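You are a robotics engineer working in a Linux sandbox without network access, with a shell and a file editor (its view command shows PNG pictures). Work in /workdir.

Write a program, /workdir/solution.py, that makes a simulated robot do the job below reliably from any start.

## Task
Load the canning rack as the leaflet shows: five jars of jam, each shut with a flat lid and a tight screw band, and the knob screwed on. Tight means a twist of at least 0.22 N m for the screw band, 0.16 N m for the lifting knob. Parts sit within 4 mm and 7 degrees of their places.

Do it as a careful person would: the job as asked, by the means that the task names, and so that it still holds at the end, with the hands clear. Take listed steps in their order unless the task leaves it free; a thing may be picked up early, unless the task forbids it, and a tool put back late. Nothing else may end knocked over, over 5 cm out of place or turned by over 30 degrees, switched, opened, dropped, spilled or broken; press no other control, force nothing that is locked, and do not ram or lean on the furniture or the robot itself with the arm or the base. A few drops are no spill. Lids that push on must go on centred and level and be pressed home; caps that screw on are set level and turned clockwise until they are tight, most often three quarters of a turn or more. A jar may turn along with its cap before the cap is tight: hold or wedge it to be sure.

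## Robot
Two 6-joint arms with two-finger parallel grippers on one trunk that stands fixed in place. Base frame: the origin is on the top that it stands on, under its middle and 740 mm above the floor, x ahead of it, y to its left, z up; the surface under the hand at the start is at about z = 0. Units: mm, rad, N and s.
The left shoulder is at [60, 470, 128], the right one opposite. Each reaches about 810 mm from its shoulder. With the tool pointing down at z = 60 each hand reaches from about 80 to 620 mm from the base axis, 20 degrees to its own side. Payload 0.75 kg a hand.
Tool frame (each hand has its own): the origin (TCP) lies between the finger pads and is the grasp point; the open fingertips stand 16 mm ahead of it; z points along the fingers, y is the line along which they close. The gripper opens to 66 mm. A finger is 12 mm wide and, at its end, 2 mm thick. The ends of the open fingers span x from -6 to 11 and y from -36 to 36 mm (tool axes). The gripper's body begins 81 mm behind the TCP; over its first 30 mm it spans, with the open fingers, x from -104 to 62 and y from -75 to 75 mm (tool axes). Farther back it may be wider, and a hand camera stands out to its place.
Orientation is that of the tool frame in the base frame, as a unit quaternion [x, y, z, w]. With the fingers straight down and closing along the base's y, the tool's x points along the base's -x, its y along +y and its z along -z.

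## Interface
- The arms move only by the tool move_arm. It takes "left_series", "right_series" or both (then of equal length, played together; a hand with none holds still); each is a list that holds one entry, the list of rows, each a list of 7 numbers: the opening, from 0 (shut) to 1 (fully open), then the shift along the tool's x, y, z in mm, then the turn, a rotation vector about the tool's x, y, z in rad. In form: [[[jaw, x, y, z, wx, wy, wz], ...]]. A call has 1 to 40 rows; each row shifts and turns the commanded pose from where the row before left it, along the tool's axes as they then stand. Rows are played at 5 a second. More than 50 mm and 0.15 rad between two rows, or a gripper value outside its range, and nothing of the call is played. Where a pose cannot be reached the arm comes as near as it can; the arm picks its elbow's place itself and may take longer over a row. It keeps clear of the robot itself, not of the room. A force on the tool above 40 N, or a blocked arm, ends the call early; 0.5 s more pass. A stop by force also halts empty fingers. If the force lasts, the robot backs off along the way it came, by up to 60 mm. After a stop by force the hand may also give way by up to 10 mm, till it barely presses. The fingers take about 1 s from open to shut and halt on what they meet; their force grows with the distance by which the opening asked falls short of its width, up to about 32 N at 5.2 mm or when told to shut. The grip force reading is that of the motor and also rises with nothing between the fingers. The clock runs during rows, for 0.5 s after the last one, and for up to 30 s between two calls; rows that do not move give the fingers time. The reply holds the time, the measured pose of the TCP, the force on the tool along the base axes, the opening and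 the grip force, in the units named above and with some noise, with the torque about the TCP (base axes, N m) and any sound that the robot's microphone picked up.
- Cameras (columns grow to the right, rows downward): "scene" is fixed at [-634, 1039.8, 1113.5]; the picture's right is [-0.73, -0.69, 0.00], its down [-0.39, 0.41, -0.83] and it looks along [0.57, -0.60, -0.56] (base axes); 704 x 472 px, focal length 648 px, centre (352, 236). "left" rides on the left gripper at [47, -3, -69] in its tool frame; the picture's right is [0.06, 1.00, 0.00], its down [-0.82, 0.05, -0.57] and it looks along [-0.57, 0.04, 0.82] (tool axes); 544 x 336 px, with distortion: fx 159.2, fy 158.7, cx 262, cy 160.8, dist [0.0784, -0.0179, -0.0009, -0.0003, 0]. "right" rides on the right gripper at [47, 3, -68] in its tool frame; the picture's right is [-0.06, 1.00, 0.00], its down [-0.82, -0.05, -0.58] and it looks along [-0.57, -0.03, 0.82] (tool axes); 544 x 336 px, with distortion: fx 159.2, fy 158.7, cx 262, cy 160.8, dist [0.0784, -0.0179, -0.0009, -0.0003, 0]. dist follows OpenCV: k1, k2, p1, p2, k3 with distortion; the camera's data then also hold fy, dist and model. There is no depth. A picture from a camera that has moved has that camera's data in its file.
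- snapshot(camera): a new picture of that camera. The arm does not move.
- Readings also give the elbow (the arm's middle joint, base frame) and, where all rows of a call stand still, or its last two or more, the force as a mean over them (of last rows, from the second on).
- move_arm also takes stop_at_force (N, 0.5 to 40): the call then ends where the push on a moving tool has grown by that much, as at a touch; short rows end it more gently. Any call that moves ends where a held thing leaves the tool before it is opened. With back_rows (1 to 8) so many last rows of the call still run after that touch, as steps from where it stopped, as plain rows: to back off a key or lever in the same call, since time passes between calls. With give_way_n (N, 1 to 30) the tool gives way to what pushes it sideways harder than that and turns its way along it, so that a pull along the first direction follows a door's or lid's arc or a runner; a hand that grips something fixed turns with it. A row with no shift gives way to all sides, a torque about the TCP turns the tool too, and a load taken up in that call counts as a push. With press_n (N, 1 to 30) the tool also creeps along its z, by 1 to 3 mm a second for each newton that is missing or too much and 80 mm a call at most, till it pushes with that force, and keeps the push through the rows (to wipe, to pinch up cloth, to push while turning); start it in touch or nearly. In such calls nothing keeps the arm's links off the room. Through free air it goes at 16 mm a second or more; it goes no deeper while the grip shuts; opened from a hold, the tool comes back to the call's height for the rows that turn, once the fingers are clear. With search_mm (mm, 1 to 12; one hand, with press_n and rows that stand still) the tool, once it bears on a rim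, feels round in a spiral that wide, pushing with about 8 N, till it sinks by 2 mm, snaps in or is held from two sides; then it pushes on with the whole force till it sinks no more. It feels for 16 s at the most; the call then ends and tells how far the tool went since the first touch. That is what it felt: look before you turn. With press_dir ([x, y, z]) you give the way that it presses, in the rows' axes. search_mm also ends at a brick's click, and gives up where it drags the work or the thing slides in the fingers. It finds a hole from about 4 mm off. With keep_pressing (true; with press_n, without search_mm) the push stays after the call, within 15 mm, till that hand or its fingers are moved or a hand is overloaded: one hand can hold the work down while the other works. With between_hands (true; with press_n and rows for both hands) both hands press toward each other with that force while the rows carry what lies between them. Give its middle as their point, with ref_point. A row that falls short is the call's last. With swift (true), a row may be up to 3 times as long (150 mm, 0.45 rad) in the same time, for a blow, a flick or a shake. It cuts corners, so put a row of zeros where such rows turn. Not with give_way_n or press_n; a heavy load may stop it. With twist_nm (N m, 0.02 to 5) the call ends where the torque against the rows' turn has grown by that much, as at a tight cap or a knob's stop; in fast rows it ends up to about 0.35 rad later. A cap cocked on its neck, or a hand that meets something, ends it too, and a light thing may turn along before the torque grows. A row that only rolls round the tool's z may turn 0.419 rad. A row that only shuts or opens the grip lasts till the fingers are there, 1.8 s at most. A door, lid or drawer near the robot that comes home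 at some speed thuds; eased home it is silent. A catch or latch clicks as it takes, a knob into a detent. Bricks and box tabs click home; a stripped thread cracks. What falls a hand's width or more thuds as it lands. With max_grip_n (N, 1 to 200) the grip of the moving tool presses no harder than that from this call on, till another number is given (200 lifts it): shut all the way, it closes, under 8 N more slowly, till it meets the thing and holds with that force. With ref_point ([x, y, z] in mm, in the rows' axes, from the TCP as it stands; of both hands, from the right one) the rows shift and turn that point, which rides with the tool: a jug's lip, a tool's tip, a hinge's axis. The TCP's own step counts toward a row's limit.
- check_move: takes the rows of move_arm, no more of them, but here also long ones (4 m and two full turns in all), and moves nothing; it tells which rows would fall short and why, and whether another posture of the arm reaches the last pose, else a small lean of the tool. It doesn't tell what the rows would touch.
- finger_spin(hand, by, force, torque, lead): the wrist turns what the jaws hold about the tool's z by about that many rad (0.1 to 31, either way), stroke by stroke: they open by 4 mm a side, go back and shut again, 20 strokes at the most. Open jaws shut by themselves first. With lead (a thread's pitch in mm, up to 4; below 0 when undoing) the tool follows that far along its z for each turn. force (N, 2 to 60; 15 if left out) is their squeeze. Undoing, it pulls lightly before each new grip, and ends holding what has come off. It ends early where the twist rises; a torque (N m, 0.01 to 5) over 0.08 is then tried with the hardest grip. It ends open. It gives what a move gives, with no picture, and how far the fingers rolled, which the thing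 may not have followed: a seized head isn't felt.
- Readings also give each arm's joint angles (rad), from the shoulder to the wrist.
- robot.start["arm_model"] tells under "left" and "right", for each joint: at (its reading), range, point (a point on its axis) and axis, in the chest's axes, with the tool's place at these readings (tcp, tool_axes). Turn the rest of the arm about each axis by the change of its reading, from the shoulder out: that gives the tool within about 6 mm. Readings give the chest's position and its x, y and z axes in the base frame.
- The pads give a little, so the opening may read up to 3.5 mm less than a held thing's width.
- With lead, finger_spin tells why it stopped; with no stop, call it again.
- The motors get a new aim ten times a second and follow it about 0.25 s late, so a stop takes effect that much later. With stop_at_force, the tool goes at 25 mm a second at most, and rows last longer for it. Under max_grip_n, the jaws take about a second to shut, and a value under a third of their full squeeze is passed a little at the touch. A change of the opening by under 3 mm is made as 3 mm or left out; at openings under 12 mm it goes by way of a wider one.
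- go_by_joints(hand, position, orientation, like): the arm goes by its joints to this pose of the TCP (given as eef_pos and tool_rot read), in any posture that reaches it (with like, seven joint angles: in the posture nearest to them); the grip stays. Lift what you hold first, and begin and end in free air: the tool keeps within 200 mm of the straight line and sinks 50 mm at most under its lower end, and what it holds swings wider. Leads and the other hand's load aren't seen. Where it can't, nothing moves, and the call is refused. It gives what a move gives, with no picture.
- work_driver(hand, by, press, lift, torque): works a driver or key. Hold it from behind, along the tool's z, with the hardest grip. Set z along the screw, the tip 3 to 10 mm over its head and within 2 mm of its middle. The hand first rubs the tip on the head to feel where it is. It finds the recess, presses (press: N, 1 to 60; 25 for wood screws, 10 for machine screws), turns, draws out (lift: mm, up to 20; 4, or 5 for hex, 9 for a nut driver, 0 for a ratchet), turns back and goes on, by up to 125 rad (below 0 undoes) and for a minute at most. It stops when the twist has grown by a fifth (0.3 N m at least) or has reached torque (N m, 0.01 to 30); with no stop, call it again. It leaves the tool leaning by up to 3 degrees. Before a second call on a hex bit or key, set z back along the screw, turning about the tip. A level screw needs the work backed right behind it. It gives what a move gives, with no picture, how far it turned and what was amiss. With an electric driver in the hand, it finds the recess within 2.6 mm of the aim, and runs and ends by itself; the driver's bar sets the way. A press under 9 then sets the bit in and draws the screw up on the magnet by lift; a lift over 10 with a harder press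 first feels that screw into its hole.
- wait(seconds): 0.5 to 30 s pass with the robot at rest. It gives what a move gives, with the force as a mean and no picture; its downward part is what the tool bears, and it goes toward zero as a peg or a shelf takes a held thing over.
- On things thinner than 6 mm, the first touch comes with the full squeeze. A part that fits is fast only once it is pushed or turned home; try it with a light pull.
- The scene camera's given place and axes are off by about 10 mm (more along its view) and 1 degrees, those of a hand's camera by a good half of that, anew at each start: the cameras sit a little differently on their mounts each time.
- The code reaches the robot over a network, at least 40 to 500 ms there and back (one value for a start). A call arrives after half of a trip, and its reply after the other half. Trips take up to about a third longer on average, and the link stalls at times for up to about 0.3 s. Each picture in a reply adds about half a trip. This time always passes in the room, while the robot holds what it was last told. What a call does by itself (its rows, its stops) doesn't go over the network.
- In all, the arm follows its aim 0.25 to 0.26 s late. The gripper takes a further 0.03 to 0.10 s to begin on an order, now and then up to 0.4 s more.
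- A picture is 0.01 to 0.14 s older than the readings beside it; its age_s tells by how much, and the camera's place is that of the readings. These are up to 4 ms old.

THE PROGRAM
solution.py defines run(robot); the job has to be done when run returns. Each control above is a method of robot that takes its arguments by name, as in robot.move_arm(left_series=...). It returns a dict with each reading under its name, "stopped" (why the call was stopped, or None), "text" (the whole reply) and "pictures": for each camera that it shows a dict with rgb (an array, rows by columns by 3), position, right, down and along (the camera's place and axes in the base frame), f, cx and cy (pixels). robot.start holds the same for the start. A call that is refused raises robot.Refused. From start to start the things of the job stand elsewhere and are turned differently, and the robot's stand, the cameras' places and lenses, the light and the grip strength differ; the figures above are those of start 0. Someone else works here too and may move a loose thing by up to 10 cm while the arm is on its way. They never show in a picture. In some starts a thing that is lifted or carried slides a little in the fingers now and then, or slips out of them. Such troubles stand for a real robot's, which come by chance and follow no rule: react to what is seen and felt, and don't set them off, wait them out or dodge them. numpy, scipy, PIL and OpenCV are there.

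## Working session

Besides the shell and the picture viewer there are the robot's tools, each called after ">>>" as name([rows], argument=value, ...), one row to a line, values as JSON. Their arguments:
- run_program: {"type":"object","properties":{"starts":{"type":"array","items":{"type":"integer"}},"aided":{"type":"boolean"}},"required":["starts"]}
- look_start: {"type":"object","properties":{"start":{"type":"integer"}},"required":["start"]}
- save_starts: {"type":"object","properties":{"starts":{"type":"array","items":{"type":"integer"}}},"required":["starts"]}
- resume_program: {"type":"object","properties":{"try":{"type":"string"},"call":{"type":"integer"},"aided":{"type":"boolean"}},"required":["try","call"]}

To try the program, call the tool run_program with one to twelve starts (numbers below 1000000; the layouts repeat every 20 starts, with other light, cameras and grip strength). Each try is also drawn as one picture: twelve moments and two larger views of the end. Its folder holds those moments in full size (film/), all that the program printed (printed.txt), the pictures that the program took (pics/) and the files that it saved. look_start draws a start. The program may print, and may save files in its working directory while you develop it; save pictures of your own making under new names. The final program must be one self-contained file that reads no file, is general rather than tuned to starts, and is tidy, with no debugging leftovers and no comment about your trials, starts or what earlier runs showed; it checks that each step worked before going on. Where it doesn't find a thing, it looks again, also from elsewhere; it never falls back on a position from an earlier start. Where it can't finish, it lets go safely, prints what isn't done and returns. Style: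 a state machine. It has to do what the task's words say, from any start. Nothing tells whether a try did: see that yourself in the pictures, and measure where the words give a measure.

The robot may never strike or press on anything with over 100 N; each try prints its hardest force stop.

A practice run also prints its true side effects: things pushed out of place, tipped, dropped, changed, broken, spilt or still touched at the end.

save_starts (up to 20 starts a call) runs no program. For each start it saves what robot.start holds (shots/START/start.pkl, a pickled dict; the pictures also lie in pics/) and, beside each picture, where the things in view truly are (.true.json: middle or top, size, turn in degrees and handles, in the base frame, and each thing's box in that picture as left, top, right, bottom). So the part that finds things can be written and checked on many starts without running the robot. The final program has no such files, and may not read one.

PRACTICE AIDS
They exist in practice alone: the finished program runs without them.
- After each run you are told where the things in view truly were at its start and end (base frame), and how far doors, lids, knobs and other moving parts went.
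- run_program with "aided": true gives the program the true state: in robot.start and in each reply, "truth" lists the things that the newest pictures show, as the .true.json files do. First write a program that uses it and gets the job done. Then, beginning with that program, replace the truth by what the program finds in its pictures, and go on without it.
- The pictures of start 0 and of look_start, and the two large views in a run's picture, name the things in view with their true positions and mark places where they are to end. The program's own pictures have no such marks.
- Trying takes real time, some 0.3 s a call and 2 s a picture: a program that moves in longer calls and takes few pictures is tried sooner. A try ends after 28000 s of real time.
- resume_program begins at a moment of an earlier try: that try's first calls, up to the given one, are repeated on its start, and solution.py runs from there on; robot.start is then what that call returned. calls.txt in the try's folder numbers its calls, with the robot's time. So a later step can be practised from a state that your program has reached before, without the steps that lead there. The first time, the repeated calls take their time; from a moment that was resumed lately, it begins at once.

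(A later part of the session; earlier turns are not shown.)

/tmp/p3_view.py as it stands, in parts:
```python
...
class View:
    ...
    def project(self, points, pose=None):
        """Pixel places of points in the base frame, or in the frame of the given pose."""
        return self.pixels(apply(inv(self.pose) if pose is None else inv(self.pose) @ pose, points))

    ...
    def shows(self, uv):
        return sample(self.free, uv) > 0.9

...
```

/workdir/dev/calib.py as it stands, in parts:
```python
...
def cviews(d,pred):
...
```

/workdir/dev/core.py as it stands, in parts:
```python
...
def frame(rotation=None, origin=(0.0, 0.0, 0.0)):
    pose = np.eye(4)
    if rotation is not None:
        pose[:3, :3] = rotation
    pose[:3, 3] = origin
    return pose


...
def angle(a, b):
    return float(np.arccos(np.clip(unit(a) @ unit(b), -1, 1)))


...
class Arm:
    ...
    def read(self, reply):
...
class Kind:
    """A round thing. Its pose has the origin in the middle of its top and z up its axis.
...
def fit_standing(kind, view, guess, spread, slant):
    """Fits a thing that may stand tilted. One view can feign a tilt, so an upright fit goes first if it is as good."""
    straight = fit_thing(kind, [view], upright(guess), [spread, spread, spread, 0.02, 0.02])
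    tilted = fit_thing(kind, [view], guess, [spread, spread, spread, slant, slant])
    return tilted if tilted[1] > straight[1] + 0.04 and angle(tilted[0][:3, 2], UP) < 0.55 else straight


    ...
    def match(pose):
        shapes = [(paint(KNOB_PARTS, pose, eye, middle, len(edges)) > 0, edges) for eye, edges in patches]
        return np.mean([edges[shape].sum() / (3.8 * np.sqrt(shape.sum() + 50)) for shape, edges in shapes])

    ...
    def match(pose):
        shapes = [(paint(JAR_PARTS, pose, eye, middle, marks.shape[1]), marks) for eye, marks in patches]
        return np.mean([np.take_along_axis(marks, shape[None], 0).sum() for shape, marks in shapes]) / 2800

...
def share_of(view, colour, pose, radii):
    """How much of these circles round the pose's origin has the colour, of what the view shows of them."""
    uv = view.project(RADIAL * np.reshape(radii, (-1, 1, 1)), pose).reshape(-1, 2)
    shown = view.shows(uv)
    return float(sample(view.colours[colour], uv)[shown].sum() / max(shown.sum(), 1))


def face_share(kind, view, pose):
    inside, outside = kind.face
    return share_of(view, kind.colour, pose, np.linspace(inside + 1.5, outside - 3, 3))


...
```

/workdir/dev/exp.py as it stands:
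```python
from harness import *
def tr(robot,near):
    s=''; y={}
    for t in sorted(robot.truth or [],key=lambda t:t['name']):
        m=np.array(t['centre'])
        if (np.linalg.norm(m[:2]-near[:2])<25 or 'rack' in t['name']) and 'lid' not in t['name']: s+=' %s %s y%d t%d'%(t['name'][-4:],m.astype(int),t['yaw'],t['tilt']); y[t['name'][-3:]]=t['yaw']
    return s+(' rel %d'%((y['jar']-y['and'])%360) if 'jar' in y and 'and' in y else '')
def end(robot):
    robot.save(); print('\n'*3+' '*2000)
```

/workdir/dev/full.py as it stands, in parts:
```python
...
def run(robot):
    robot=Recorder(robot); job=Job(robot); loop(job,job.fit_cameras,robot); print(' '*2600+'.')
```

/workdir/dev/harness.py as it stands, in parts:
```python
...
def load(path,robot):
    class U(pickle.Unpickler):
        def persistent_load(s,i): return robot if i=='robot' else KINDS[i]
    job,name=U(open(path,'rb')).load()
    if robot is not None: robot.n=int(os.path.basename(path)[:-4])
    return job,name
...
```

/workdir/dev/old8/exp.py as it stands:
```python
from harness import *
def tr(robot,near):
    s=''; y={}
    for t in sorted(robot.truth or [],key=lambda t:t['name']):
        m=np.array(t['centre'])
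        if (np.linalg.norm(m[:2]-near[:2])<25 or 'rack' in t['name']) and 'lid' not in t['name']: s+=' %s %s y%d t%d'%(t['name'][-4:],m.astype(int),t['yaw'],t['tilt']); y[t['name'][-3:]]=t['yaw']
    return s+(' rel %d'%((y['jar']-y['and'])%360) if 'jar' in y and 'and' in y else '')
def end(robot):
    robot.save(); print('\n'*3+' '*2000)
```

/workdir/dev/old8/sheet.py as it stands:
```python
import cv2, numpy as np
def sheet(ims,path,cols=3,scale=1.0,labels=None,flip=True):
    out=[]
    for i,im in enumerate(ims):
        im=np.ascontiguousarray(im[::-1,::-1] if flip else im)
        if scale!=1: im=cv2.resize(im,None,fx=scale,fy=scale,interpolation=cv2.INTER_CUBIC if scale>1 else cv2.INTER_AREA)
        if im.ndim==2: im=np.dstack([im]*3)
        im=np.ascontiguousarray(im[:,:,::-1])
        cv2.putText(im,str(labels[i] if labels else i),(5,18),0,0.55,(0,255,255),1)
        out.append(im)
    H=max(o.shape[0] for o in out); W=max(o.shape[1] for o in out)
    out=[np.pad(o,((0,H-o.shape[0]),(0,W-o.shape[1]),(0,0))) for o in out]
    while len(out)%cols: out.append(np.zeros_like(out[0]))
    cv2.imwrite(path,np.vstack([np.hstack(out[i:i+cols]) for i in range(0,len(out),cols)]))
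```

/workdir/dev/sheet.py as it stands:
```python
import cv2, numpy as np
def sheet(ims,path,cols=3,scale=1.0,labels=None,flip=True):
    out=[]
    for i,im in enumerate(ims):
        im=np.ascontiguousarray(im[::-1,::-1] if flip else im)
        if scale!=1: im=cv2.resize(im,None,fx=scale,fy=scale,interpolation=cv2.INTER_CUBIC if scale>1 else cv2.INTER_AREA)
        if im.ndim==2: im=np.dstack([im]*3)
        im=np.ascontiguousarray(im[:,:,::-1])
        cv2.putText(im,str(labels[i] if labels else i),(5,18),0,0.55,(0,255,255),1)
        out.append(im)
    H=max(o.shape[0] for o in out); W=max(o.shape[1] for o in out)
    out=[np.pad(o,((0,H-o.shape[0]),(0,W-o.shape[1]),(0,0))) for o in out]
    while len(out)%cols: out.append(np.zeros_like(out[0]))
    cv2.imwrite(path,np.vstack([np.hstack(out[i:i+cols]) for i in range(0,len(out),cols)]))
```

View /workdir/v/a.png

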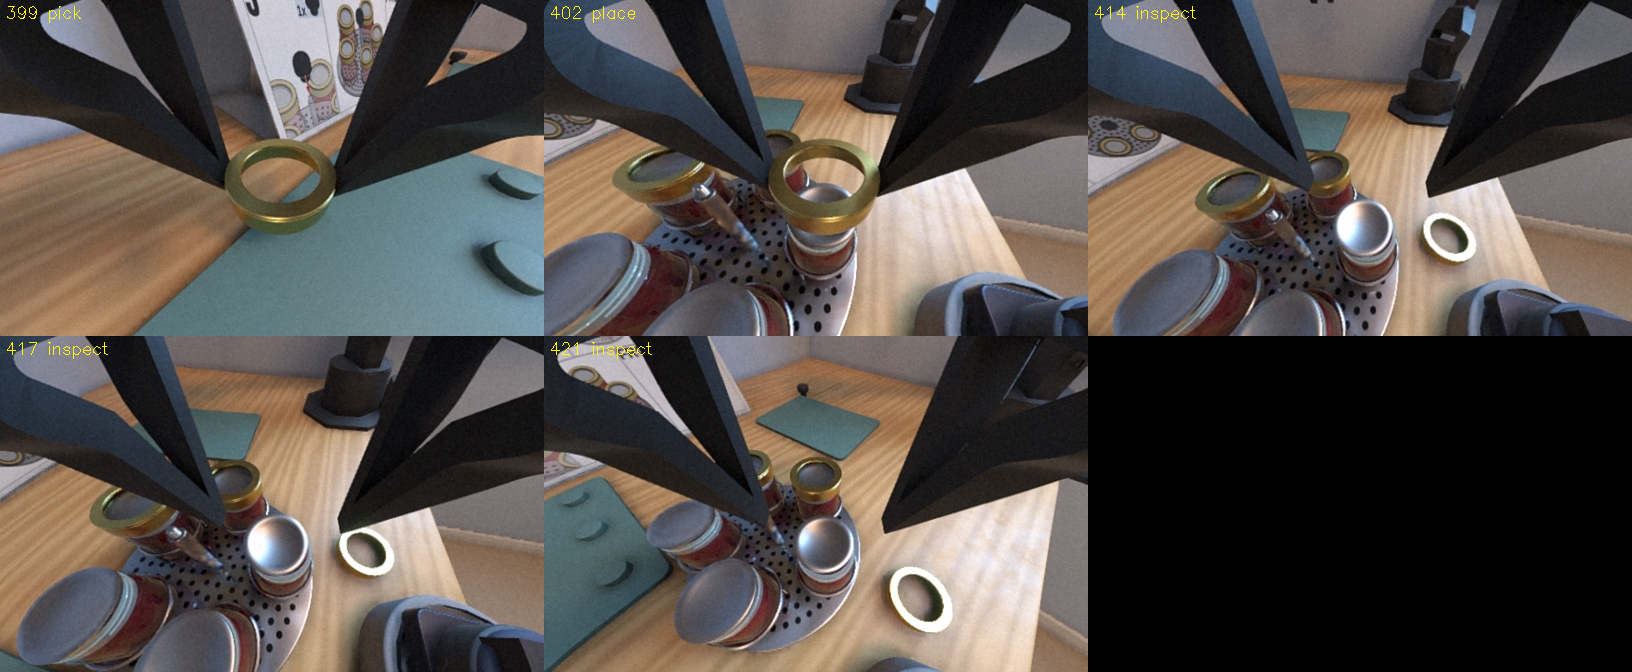

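```bash
cd /workdir && cat > /tmp/q.py <<'E'
import re,glob,numpy as np
np.set_printoptions(precision=1,suppress=True,linewidth=200)
V=lambda l:np.array(re.findall(r'\[(.*?)\]',l)[-1].split(),float)
rows=[]
for d in sorted(glob.glob('/workdir/runs/037_*')):
    L=[l for l in open(d+'/printed.txt').read().splitlines() if 'NOTE' not in l and 'inch' not in l]; lid={}
    for i,l in enumerate(L):
        m=re.match(r'\[\d+\] inspect lid (\d)',l)
        if m and 'placed' in L[i+1]: lid[m[1]]=V(L[i+1])[:2]
        m=re.match(r'\[\d+\] place band (\d)',l)
        if m:
            H=[k for k in L[i:i+12] if k.strip().startswith('hook')][:3]; D=[k for k in L[i:i+12] if 'down 0' in k][:1]; P=[k for k in L[i:i+12] if 'placed' in k][:1]
            if len(H)==3: rows.append((V(H[2])[2],d[-3:],m[1],H[0].split()[-1],V(H[0]),V(H[1]),V(H[2]),V(D[0]) if D else None,V(P[0]) if P else None,lid.get(m[1])))
print(len(rows),np.percentile([r[0] for r in rows],[10,25,50,75,90]))
for r in sorted(rows,key=lambda r:-r[0])[:14]: print(*r[1:])
E
python3 /tmp/q.py
```

```text
52 [-0.1  0.9  2.4  3.4  4.3]
222 3 -3.1 [4.5 0.6 7.5] [-1.9 -0.1  6.7] [-1.8  0.3  6.1] None None [-0.8  2.4]
218 0 2.2 [2.8 0.6 7.5] [-0.6 -1.1  6.8] [-2.5 -1.5  6. ] [ 0.6 -0.3  0.6] [ 0.3  0.6 -1.   0.   0. ] [-0.8  1.3]
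228 2 -3.1 [ 4.7 -0.7  8.4] [-2.9 -0.1  9.8] [-3.9 -1.   5.6] [ 1.3 -0.7  1.5] [-1.4  0.5 -1.1 -0.  -0. ] [-2.   3.4]
222 0 2.2 [ 3.   0.6 10.1] [-2.4  0.8  7.6] [-1.6 -0.9  5.4] [-1.1  1.1  0. ] [-0.6  0.6 -0.9  0.   0. ] [-0.5  2.1]
223 4 -3.1 [ 3.4  0.9 10. ] [-0.8 -0.1  6.4] [-2.3  0.5  4.8] [ 0.1 -1.   2.8] [-1.1 -3.3 -0.4  0.  -0. ] [-0.4  1.5]
222 3 -3.1 [3.5 0.1 9.8] [-2.7  0.8  8.6] [-1.5  1.9  4.3] [ 0.  -0.5  1.8] [ 3.2  1.9 -1.   0.1  0. ] [-0.8  2.4]
225 3 -3.1 [ 2.5  0.4 10.6] [-2.  -0.6  7.8] [-2.4 -0.9  4.2] [-0.3 -0.8  2.4] [ 0.7 -1.1 -1.   0.  -0. ] [-0.5  1.2]
219 4 1.4 [4.2 0.9 8.1] [-1.4  1.8  8.4] [-2.9 -0.8  3.9] [-1.4  0.7  0.3] [-1.4 -0.3 -0.9  0.  -0. ] [-2.5  2.1]
231 0 -3.1 [ 3.2 -0.2  8. ] [-2.7  0.4  7.2] [-3.9  0.3  3.8] [ 0.3 -1.8  0.2] [ 1.1 -0.  -0.8 -0.  -0. ] [-1.7  1.5]
228 1 -3.1 [4.2 0.9 7.6] [-1.3  1.3  6.8] [-2.5  1.6  3.8] [-0.2 -0.7 -0.2] [ 0.2 -0.8 -1.7 -0.   0. ] [-0.9  2. ]
235 1 -3.1 [3.9 0.1 8.9] [-1.  -0.2  7.3] [-2.1 -0.1  3.7] [-0.1  0.3 -0.1] [-0.9  0.2 -1.7 -0.  -0. ] [-0.9  1.6]
231 4 -3.1 [ 1.9 -0.9  8.7] [-3.   0.2  7.2] [-3.5  0.2  3.7] [ 0.3 -2.7  1.9] [ 0.6 -2.  -0.3  0.   0. ] [-0.1  1.6]
231 1 2.2 [4.1 0.8 9.4] [-1.6  1.1  7.8] [-0.9  1.1  3.5] [-0.3 -0.3  2.2] [-0.2 -0.7 -1.1 -0.  -0. ] [-0.5  2.1]
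219 1 -3.1 [ 3.4 -0.6  6.1] [-1.2 -0.4  6.7] [-2.5 -2.1  3.4] [-0.4  0.2 -1. ] [-1.1  0.2 -1.5 -0.   0. ] [-0.9  0.8]
```

```bash
cd /workdir/dev && cat > upset.py <<'E'
"""dev: collects calibrated views that show upturned lids and bands, with their true places"""
from calib import *
import re,ast
out=[]
for d in ('025_start137','025_start138','025_start141','025_start142'):
    job,V=cviews(d,lambda k,r:k['n']>200)
    for v in V:
        T=v.truth or []; rack=[t for t in T if 'rack' in t['name']]
        ups=[t for t in T if t['name'] in('flat lid','screw band') and t['tilt']>150]
        if ups:
            v.ups=[(t['name'],np.array(t['centre']),t['tilt']) for t in ups]; v.rack=job.rack; del v.raw; v.rgb=v.rgb.astype(np.float16); v.grey=None; out.append(v)
    print(d,len(V),len(out),flush=True)
for d,a,b,c in (('034_start204',246,262,(335,5,3)),('037_start217',380,420,(218,64,9))):
    job,V=cviews(d,lambda k,r:a<=k['n']<=b)
    for v in V: v.ups=[('flat lid',np.array(c,float),180)]; v.rack=job.rack; del v.raw; v.rgb=v.rgb.astype(np.float16); v.grey=None; out.append(v)
keep=[v for v in out if any(np.linalg.norm(u[1]-v.eye)<330 and v.shows(v.project(u[1][None]))[0] for u in v.ups)]
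print(len(keep)); pickle.dump(keep,open('upviews.pkl','wb'))
E
ls ../runs | grep 025; python3 upset.py; ls -la upviews.pkl; sed -n 125,165p p3_view.py
```

```text
025_start137
025_start138
025_start141
025_start142
025_start137 134 64
025_start138 112 140
025_start141 140 263
025_start142 101 335
248
-rw-r--r-- 1 agent agent 454035712 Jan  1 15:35 upviews.pkl
        return eye + rays * ((height - eye[2]) / np.minimum(rays[..., 2:], -1e-3))

    def beside_fingers(self):
        """1 for the pixels that show neither the fingers nor the picture's border."""
        free = np.zeros(self.grey.shape, np.uint8)
        free[3:-3, 3:-3] = 1
        shares = np.linspace(0, 1.15, 12)[:, None]
        far, _, near = FINGER[:, :1] + shares * (FINGER[:, 1:] - FINGER[:, :1])
        for side in (1, -1):
            outline = (np.vstack([far[::-1], FINGER[1, 1:], near]) + [0, self.width / 2, 0]) * [1, side, 1]
            uv = self.project(outline, self.tool)
            edge = self.centre[0] + side * 900
            uv = np.vstack([uv, [[edge, uv[-1, 1] - 25], [edge, 900], [uv[0, 0], 900]]])
            cv2.fillPoly(free, [uv.round().astype(np.int32)], 0)
        return cv2.erode(free, np.ones((5, 5), np.uint8)).astype(np.float32)

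    def hide(self, pose, radius, height):
        """Leaves out the pixels that a round thing with its top at this pose covers."""
        circle = radius * np.array([level(a) for a in np.linspace(0, 2 * np.pi, 24)])
        uv = self.project(np.vstack([circle, circle - height * UP]), pose)
        self.free = cv2.fillConvexPoly(self.free.copy(), cv2.convexHull(uv.round().astype(np.int32)), 0.0)

    def shows(self, uv):
        return sample(self.free, uv) > 0.9

    def plan(self, image, low, high, height, cell, pose=None):
        """The image as seen from above on a level plane: values, visibility and the cells' places."""
        x, y = np.meshgrid(np.arange(low[0], high[0], cell), np.arange(low[1], high[1], cell), indexing="ij")
        points = np.stack([x, y, np.full(x.shape, float(height))], -1)
        uv = self.project(points, pose)
        return sample(image, uv), self.shows(uv), points


def find_mount(views, nominal):
    """The camera's true place on the tool, from the outlines of the fingers; None if they don't fit."""
    shares = [np.linspace(0.08, 0.92, 24), np.linspace(0.25, 0.75, 4), np.linspace(0.08, 0.85, 24)]
    line = np.vstack([a + t[:, None] * (b - a) for (a, b), t in zip(FINGER, shares)])
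    ahead = np.vstack([np.tile(unit(b - a), (len(t), 1)) for (a, b), t in zip(FINGER, shares)])
    outward = np.r_[np.full(24, -1.0), np.ones(28)]
    spread = np.array([6, 6, 10, 0.01, 0.01, 0.01])
```

```bash
cd /workdir/dev && cat > /tmp/q.py <<'E'
import sys; sys.path.insert(0,'/workdir/dev')
from exp import *
from sheet import sheet
V=pickle.load(open('/workdir/dev/upviews.pkl','rb')); best={}
for v in V:
    for name,c,t in v.ups:
        uv=v.project(c[None])[0]; d=np.linalg.norm(c-v.eye); el=(v.eye[2]-c[2])/d
        if v.shows(v.project(c+25*RADIAL)).mean()>.85 and el>.6:
            key=(v.run,name,tuple((c[:2]/25).round())); best.setdefault(key,[]).append((d,v,c,uv,t))
ims=[];lab=[]
for key,l in best.items():
    d,v,c,uv,t=min(l,key=lambda e:e[0]); h=int(160*50/d*1.0)+6
    im=cv2.getRectSubPix(v.rgb.astype(np.float32).clip(0,255).astype(np.uint8),(2*h,2*h),tuple(map(float,uv))); ims.append(cv2.resize(im,(240,240),interpolation=cv2.INTER_CUBIC)); lab.append('%s %d d%d z%d t%d'%(v.run[-3:],v.n,d,c[2],t))
sheet(ims,'/workdir/v/a.png',6,1.0,labels=lab); print(len(ims))
E
python3 /tmp/q.py
```

```text
28
```

View /workdir/v/a.png

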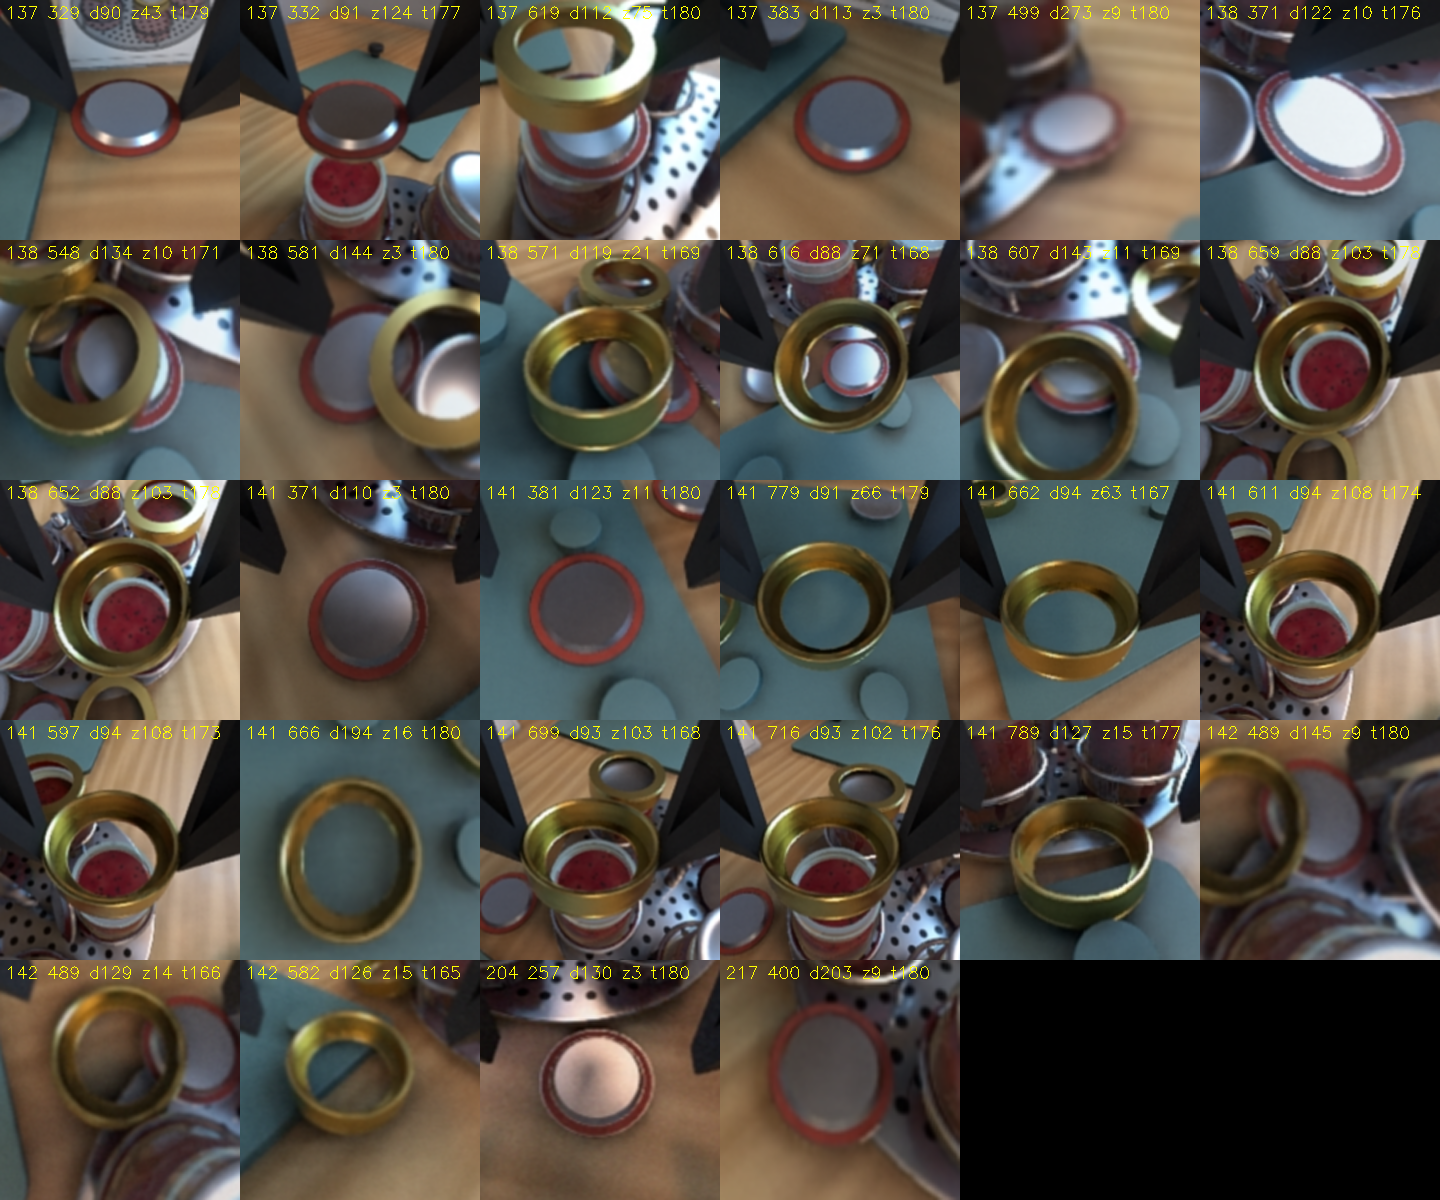

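```bash
cd /workdir/dev && cat > /tmp/q.py <<'E'
import sys; sys.path.insert(0,'/workdir/dev')
from exp import *
from calib import cviews
SEAL=Kind("lid",50,2.5,9,0.15,"jam",(20,27),[(25.05,0,-1,0,1),(25.1,-1.5,1,0,1),(21.2,0,1,1,1)])
CUP=Kind("band",57,15,21,0.15,"gold",(21,28),[(28.2,-0.3,-1,0,1),(26.2,0,1,1,1),(20.5,-14.5,-1,1,1),(20.5,-14.5,1,1,1),(28.6,-15,1,0,1)])
UPK={'flat lid':(LID,SEAL),'screw band':(BAND,CUP)}
def both(name,v,c):
    A,B=UPK[name]; g=frame(origin=c+[0,0,7 if A is BAND else 0]); out=[]
    for k in (A,B):
        p,q=fit_standing(k,v,g,4,.15); p,q=fit_standing(k,v,p,2.5,.07); out.append((p,q,share_of(v,'jam',p,[22.5,23.5]),face_share(k,v,p)))
    return out
V=pickle.load(open('/workdir/dev/upviews.pkl','rb'))
for v in V:
    for name,c,t in v.ups:
        d=np.linalg.norm(c-v.eye)
        if d<215 and c[2]<25 and v.shows(v.project(c+25*RADIAL)).mean()>.85 and (v.eye[2]-c[2])/d>.7:
            v.rgb=v.rgb.astype(np.float32); v.grey=v.rgb.mean(2)
            (a,qa,ja,fa),(b,qb,jb,fb)=both(name,v,c)
            print(v.run[-3:],v.n,v.tag[:4],name[-4:],'d%d z%d t%d'%(d,c[2],t),'| up q%.2f z%.1f jam%.2f f%.2f'%(qa,a[2,3],ja,fa),'| down q%.2f z%.1f t%d jam%.2f f%.2f'%(qb,b[2,3],np.degrees(angle(b[:3,2],UP)),jb,fb))
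            v.rgb=v.rgb.astype(np.float16); v.grey=None; v.__dict__.pop('colours',0); v.__dict__.pop('hues',0)
E
python3 /tmp/q.py
```

```text
137 381 pick  lid d118 z3 t180 | up q0.94 z-17.0 jam0.07 f1.00 | down q0.77 z2.0 t0 jam0.97 f0.92
137 383 pick  lid d113 z3 t180 | up q0.69 z-2.7 jam0.66 f0.92 | down q0.81 z1.5 t0 jam0.93 f0.86
137 415 find  lid d214 z3 t180 | up q0.60 z20.1 jam0.18 f0.92 | down q0.68 z1.3 t1 jam0.65 f0.64
137 417 pick  lid d134 z3 t180 | up q0.52 z7.0 jam0.10 f0.96 | down q0.61 z3.4 t1 jam0.65 f0.61
138 353 plac  lid d196 z10 t176 | up q0.63 z-7.8 jam0.70 f0.84 | down q0.95 z10.4 t1 jam0.98 f0.97
138 357 find  lid d207 z10 t176 | up q0.62 z-12.0 jam0.47 f0.90 | down q0.80 z11.7 t0 jam0.91 f0.87
138 359 find  lid d206 z10 t176 | up q0.71 z6.2 jam0.74 f0.82 | down q0.84 z8.9 t1 jam0.97 f0.95
138 365 find  lid d205 z10 t176 | up q0.59 z-6.6 jam0.48 f0.88 | down q0.90 z9.5 t2 jam0.99 f0.96
138 369 find  lid d214 z10 t176 | up q0.87 z12.3 jam0.59 f0.89 | down q0.67 z15.9 t8 jam0.59 f0.53
138 371 pick  lid d122 z10 t176 | up q0.86 z3.5 jam0.23 f0.94 | down q0.92 z10.6 t3 jam0.77 f0.61
138 396 plac  lid d210 z10 t171 | up q0.73 z3.9 jam0.79 f0.80 | down q0.86 z13.1 t8 jam0.97 f0.95
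138 546 find  lid d200 z10 t171 | up q0.38 z30.6 jam0.04 f0.51 | down q0.49 z12.6 t1 jam0.50 f0.48
138 548 pick  lid d181 z3 t180 | up q0.59 z13.4 jam0.15 f0.09 | down q0.65 z3.0 t0 jam0.59 f0.56
138 548 pick  lid d134 z10 t171 | up q0.67 z-4.7 jam0.31 f0.38 | down q0.54 z11.4 t7 jam0.60 f0.54
138 557 pick  lid d144 z10 t171 | up q0.43 z13.7 jam0.23 f0.24 | down q0.38 z5.6 t1 jam0.47 f0.43
138 569 find  lid d201 z10 t164 | up q0.41 z18.6 jam0.15 f0.21 | down q0.60 z4.5 t14 jam0.67 f0.62
138 571 pick  lid d134 z10 t164 | up q0.46 z12.9 jam0.25 f0.04 | down q0.58 z7.4 t15 jam0.57 f0.52
138 571 pick band d119 z21 t169 | up q0.46 z22.5 jam0.00 f0.95 | down q0.74 z27.1 t10 jam0.02 f0.76
138 577 find  lid d213 z3 t180 | up q0.55 z-1.1 jam0.18 f0.49 | down q0.80 z0.6 t1 jam0.81 f0.76
138 581 pick  lid d144 z3 t180 | up q0.53 z10.0 jam0.10 f0.41 | down q0.69 z2.0 t0 jam0.79 f0.73
138 589 pick  lid d154 z3 t180 | up q0.67 z-14.0 jam0.42 f0.25 | down q0.76 z1.8 t0 jam0.77 f0.72
138 589 pick band d142 z21 t169 | up q0.78 z29.2 jam0.00 f0.99 | down q0.87 z27.3 t13 jam0.01 f0.83
138 601 find  lid d213 z11 t169 | up q0.68 z10.1 jam0.16 f0.59 | down q0.60 z13.0 t0 jam0.81 f0.76
138 601 find band d207 z21 t169 | up q0.83 z27.6 jam0.00 f0.94 | down q0.82 z28.7 t12 jam0.00 f0.90
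138 605 find  lid d213 z11 t169 | up q0.50 z4.6 jam0.12 f0.61 | down q0.51 z13.8 t1 jam0.36 f0.32
138 605 find band d198 z21 t169 | up q0.72 z26.1 jam0.00 f0.98 | down q0.77 z27.6 t1 jam0.00 f0.95
138 607 pick  lid d143 z11 t169 | up q0.59 z7.0 jam0.13 f0.22 | down q0.63 z11.5 t11 jam0.35 f0.30
138 607 pick band d124 z21 t169 | up q0.69 z25.0 jam0.00 f0.96 | down q0.82 z27.1 t9 jam0.00 f0.96
138 616 pick  lid d153 z11 t168 | up q0.67 z6.0 jam0.09 f0.78 | down q0.72 z12.6 t13 jam0.66 f0.61
141 266 plac  lid d198 z3 t180 | up q0.53 z3.2 jam0.15 f0.98 | down q0.50 z1.4 t0 jam0.54 f0.53
141 272 pick  lid d115 z3 t180 | up q0.44 z9.7 jam0.04 f0.96 | down q0.63 z4.2 t0 jam0.58 f0.54
141 281 pick  lid d129 z3 t180 | up q0.61 z-9.3 jam0.25 f0.98 | down q0.90 z2.5 t1 jam0.85 f0.77
141 326 find  lid d214 z3 t180 | up q0.67 z-10.5 jam0.28 f0.88 | down q0.73 z0.1 t1 jam0.93 f0.87
141 330 pick  lid d124 z3 t180 | up q0.49 z-7.1 jam0.36 f0.96 | down q0.93 z3.7 t0 jam0.78 f0.71
141 363 find  lid d212 z3 t180 | up q0.56 z-19.4 jam0.52 f0.89 | down q0.72 z-0.2 t1 jam0.95 f0.89
141 365 find  lid d212 z3 t180 | up q0.69 z-13.3 jam0.66 f0.84 | down q0.95 z-0.6 t0 jam0.97 f0.94
141 367 pick  lid d121 z3 t180 | up q0.71 z-5.4 jam0.23 f0.89 | down q0.78 z1.8 t1 jam0.79 f0.71
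141 369 pick  lid d115 z3 t180 | up q0.88 z-17.4 jam0.04 f1.00 | down q0.84 z2.7 t2 jam0.92 f0.86
141 371 pick  lid d110 z3 t180 | up q0.67 z-7.0 jam0.35 f0.91 | down q0.93 z2.4 t2 jam0.97 f0.92
141 379 find  lid d209 z11 t180 | up q0.94 z12.6 jam0.92 f0.72 | down q0.97 z12.4 t1 jam0.92 f0.88
141 381 pick  lid d123 z11 t180 | up q0.60 z4.4 jam0.69 f0.84 | down q0.99 z10.8 t1 jam0.99 f0.96
141 562 find band d199 z16 t180 | up q0.98 z22.3 jam0.00 f1.00 | down q0.98 z24.8 t0 jam0.00 f1.00
141 564 find band d199 z16 t180 | up q0.88 z22.5 jam0.00 f0.99 | down q0.82 z23.9 t4 jam0.00 f0.99
141 566 find band d210 z16 t180 | up q0.80 z21.7 jam0.00 f1.00 | down q0.87 z20.8 t0 jam0.00 f0.91
141 568 find band d205 z16 t180 | up q0.81 z22.7 jam0.00 f1.00 | down q0.79 z24.5 t1 jam0.00 f1.00
141 570 find band d207 z16 t180 | up q0.97 z21.2 jam0.00 f1.00 | down q0.89 z24.8 t4 jam0.00 f1.00
141 572 pick band d129 z16 t180 | up q0.77 z19.1 jam0.00 f1.00 | down q0.74 z22.2 t0 jam0.00 f0.87
141 649 find band d206 z16 t180 | up q0.92 z22.8 jam0.00 f1.00 | down q0.88 z24.6 t5 jam0.00 f1.00
141 651 pick band d130 z16 t180 | up q0.76 z20.3 jam0.00 f1.00 | down q0.66 z21.7 t0 jam0.00 f0.90
141 653 pick band d131 z16 t180 | up q0.81 z19.3 jam0.00 f1.00 | down q0.73 z22.0 t1 jam0.00 f0.88
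141 666 plac band d194 z16 t180 | up q0.97 z21.5 jam0.00 f1.00 | down q0.99 z23.9 t0 jam0.00 f1.00
141 670 find band d208 z16 t180 | up q0.99 z19.8 jam0.00 f0.99 | down q0.95 z20.5 t0 jam0.00 f0.91
141 670 find band d201 z16 t180 | up q0.93 z22.0 jam0.00 f0.99 | down q0.85 z23.3 t1 jam0.00 f0.98
141 672 find band d206 z16 t180 | up q0.82 z21.0 jam0.00 f0.99 | down q0.99 z22.4 t14 jam0.00 f0.80
141 678 find band d208 z16 t180 | up q0.97 z22.9 jam0.00 f1.00 | down q1.00 z26.7 t5 jam0.00 f1.00
141 680 pick band d130 z16 t180 | up q0.70 z21.4 jam0.00 f1.00 | down q0.78 z24.2 t12 jam0.00 f0.77
141 682 pick band d131 z16 t180 | up q0.73 z21.1 jam0.00 f1.00 | down q0.77 z23.6 t1 jam0.00 f0.86
141 699 plac  lid d200 z3 t180 | up q0.65 z-0.3 jam0.20 f0.88 | down q0.82 z-1.3 t2 jam0.83 f0.79
141 707 plac  lid d198 z3 t180 | up q0.74 z-13.0 jam0.41 f0.93 | down q0.89 z-0.1 t0 jam0.96 f0.90
141 716 plac  lid d196 z3 t180 | up q0.74 z-15.0 jam0.40 f0.92 | down q0.79 z0.1 t1 jam0.96 f0.91
141 723 plac  lid d198 z3 t180 | up q0.76 z-10.3 jam0.70 f0.87 | down q0.89 z0.4 t0 jam0.95 f0.89
141 732 plac  lid d197 z3 t180 | up q0.76 z-9.3 jam0.67 f0.88 | down q0.90 z-0.1 t0 jam0.95 f0.88
141 739 plac  lid d200 z3 t180 | up q0.74 z-12.3 jam0.43 f0.92 | down q0.85 z-0.2 t0 jam0.95 f0.90
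141 755 insp  lid d208 z3 t180 | up q1.00 z0.5 jam0.97 f0.74 | down q0.99 z0.2 t0 jam0.97 f0.94
141 762 insp  lid d212 z3 t180 | up q1.00 z0.0 jam0.98 f0.76 | down q1.00 z0.0 t0 jam0.98 f0.95
141 764 find band d205 z16 t180 | up q0.93 z23.0 jam0.00 f1.00 | down q0.90 z23.9 t11 jam0.00 f0.78
141 766 pick band d129 z16 t180 | up q0.76 z21.3 jam0.00 f0.99 | down q0.89 z22.7 t2 jam0.00 f0.98
141 768 pick band d127 z16 t180 | up q0.66 z21.6 jam0.00 f0.99 | down q0.79 z22.7 t8 jam0.00 f0.81
141 770 pick band d127 z16 t180 | up q0.76 z22.1 jam0.00 f0.86 | down q0.87 z22.5 t1 jam0.00 f0.84
141 783 plac band d200 z15 t177 | up q0.85 z20.0 jam0.00 f1.00 | down q0.75 z19.4 t1 jam0.00 f0.98
141 787 find band d203 z15 t177 | up q0.73 z22.1 jam0.00 f1.00 | down q0.88 z21.1 t2 jam0.00 f1.00
141 789 pick band d127 z15 t177 | up q0.49 z21.4 jam0.00 f0.92 | down q0.81 z22.2 t2 jam0.00 f0.70
142 452 plac  lid d214 z9 t180 | up q0.55 z23.1 jam0.44 f0.86 | down q0.42 z7.2 t1 jam0.52 f0.46
142 483 plac  lid d208 z9 t180 | up q0.57 z13.7 jam0.17 f0.78 | down q0.62 z7.4 t1 jam0.72 f0.67
142 483 plac band d190 z14 t166 | up q0.68 z20.1 jam0.00 f0.92 | down q0.89 z22.1 t20 jam0.00 f0.94
142 487 find band d212 z14 t166 | up q0.75 z20.7 jam0.00 f0.90 | down q0.81 z22.0 t1 jam0.00 f0.72
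142 489 pick  lid d145 z9 t180 | up q0.54 z16.2 jam0.17 f0.80 | down q0.71 z6.3 t0 jam0.78 f0.73
142 489 pick band d129 z14 t166 | up q0.52 z21.7 jam0.00 f0.98 | down q0.69 z22.4 t16 jam0.00 f0.97
142 518 find band d212 z14 t166 | up q0.71 z22.2 jam0.00 f0.88 | down q0.71 z23.3 t1 jam0.00 f0.69
142 566 plac band d210 z14 t166 | up q0.39 z19.4 jam0.00 f0.68 | down q0.57 z22.7 t18 jam0.03 f0.70
142 580 pick band d129 z15 t165 | up q0.60 z21.2 jam0.00 f0.99 | down q0.83 z23.6 t13 jam0.00 f0.85
142 582 pick band d126 z15 t165 | up q0.67 z21.9 jam0.00 f0.83 | down q0.74 z21.9 t15 jam0.00 f0.84
204 255 find  lid d204 z3 t180 | up q0.54 z6.2 jam0.51 f0.92 | down q0.76 z1.2 t1 jam0.92 f0.86
204 257 pick  lid d130 z3 t180 | up q0.61 z-6.7 jam0.23 f0.92 | down q0.83 z2.8 t0 jam0.84 f0.75
217 398 find  lid d206 z9 t180 | up q0.51 z5.8 jam0.33 f0.82 | down q0.78 z5.1 t0 jam0.98 f0.92
217 400 find  lid d203 z9 t180 | up q0.46 z2.4 jam0.74 f0.80 | down q0.89 z6.7 t0 jam1.00 f0.97
```

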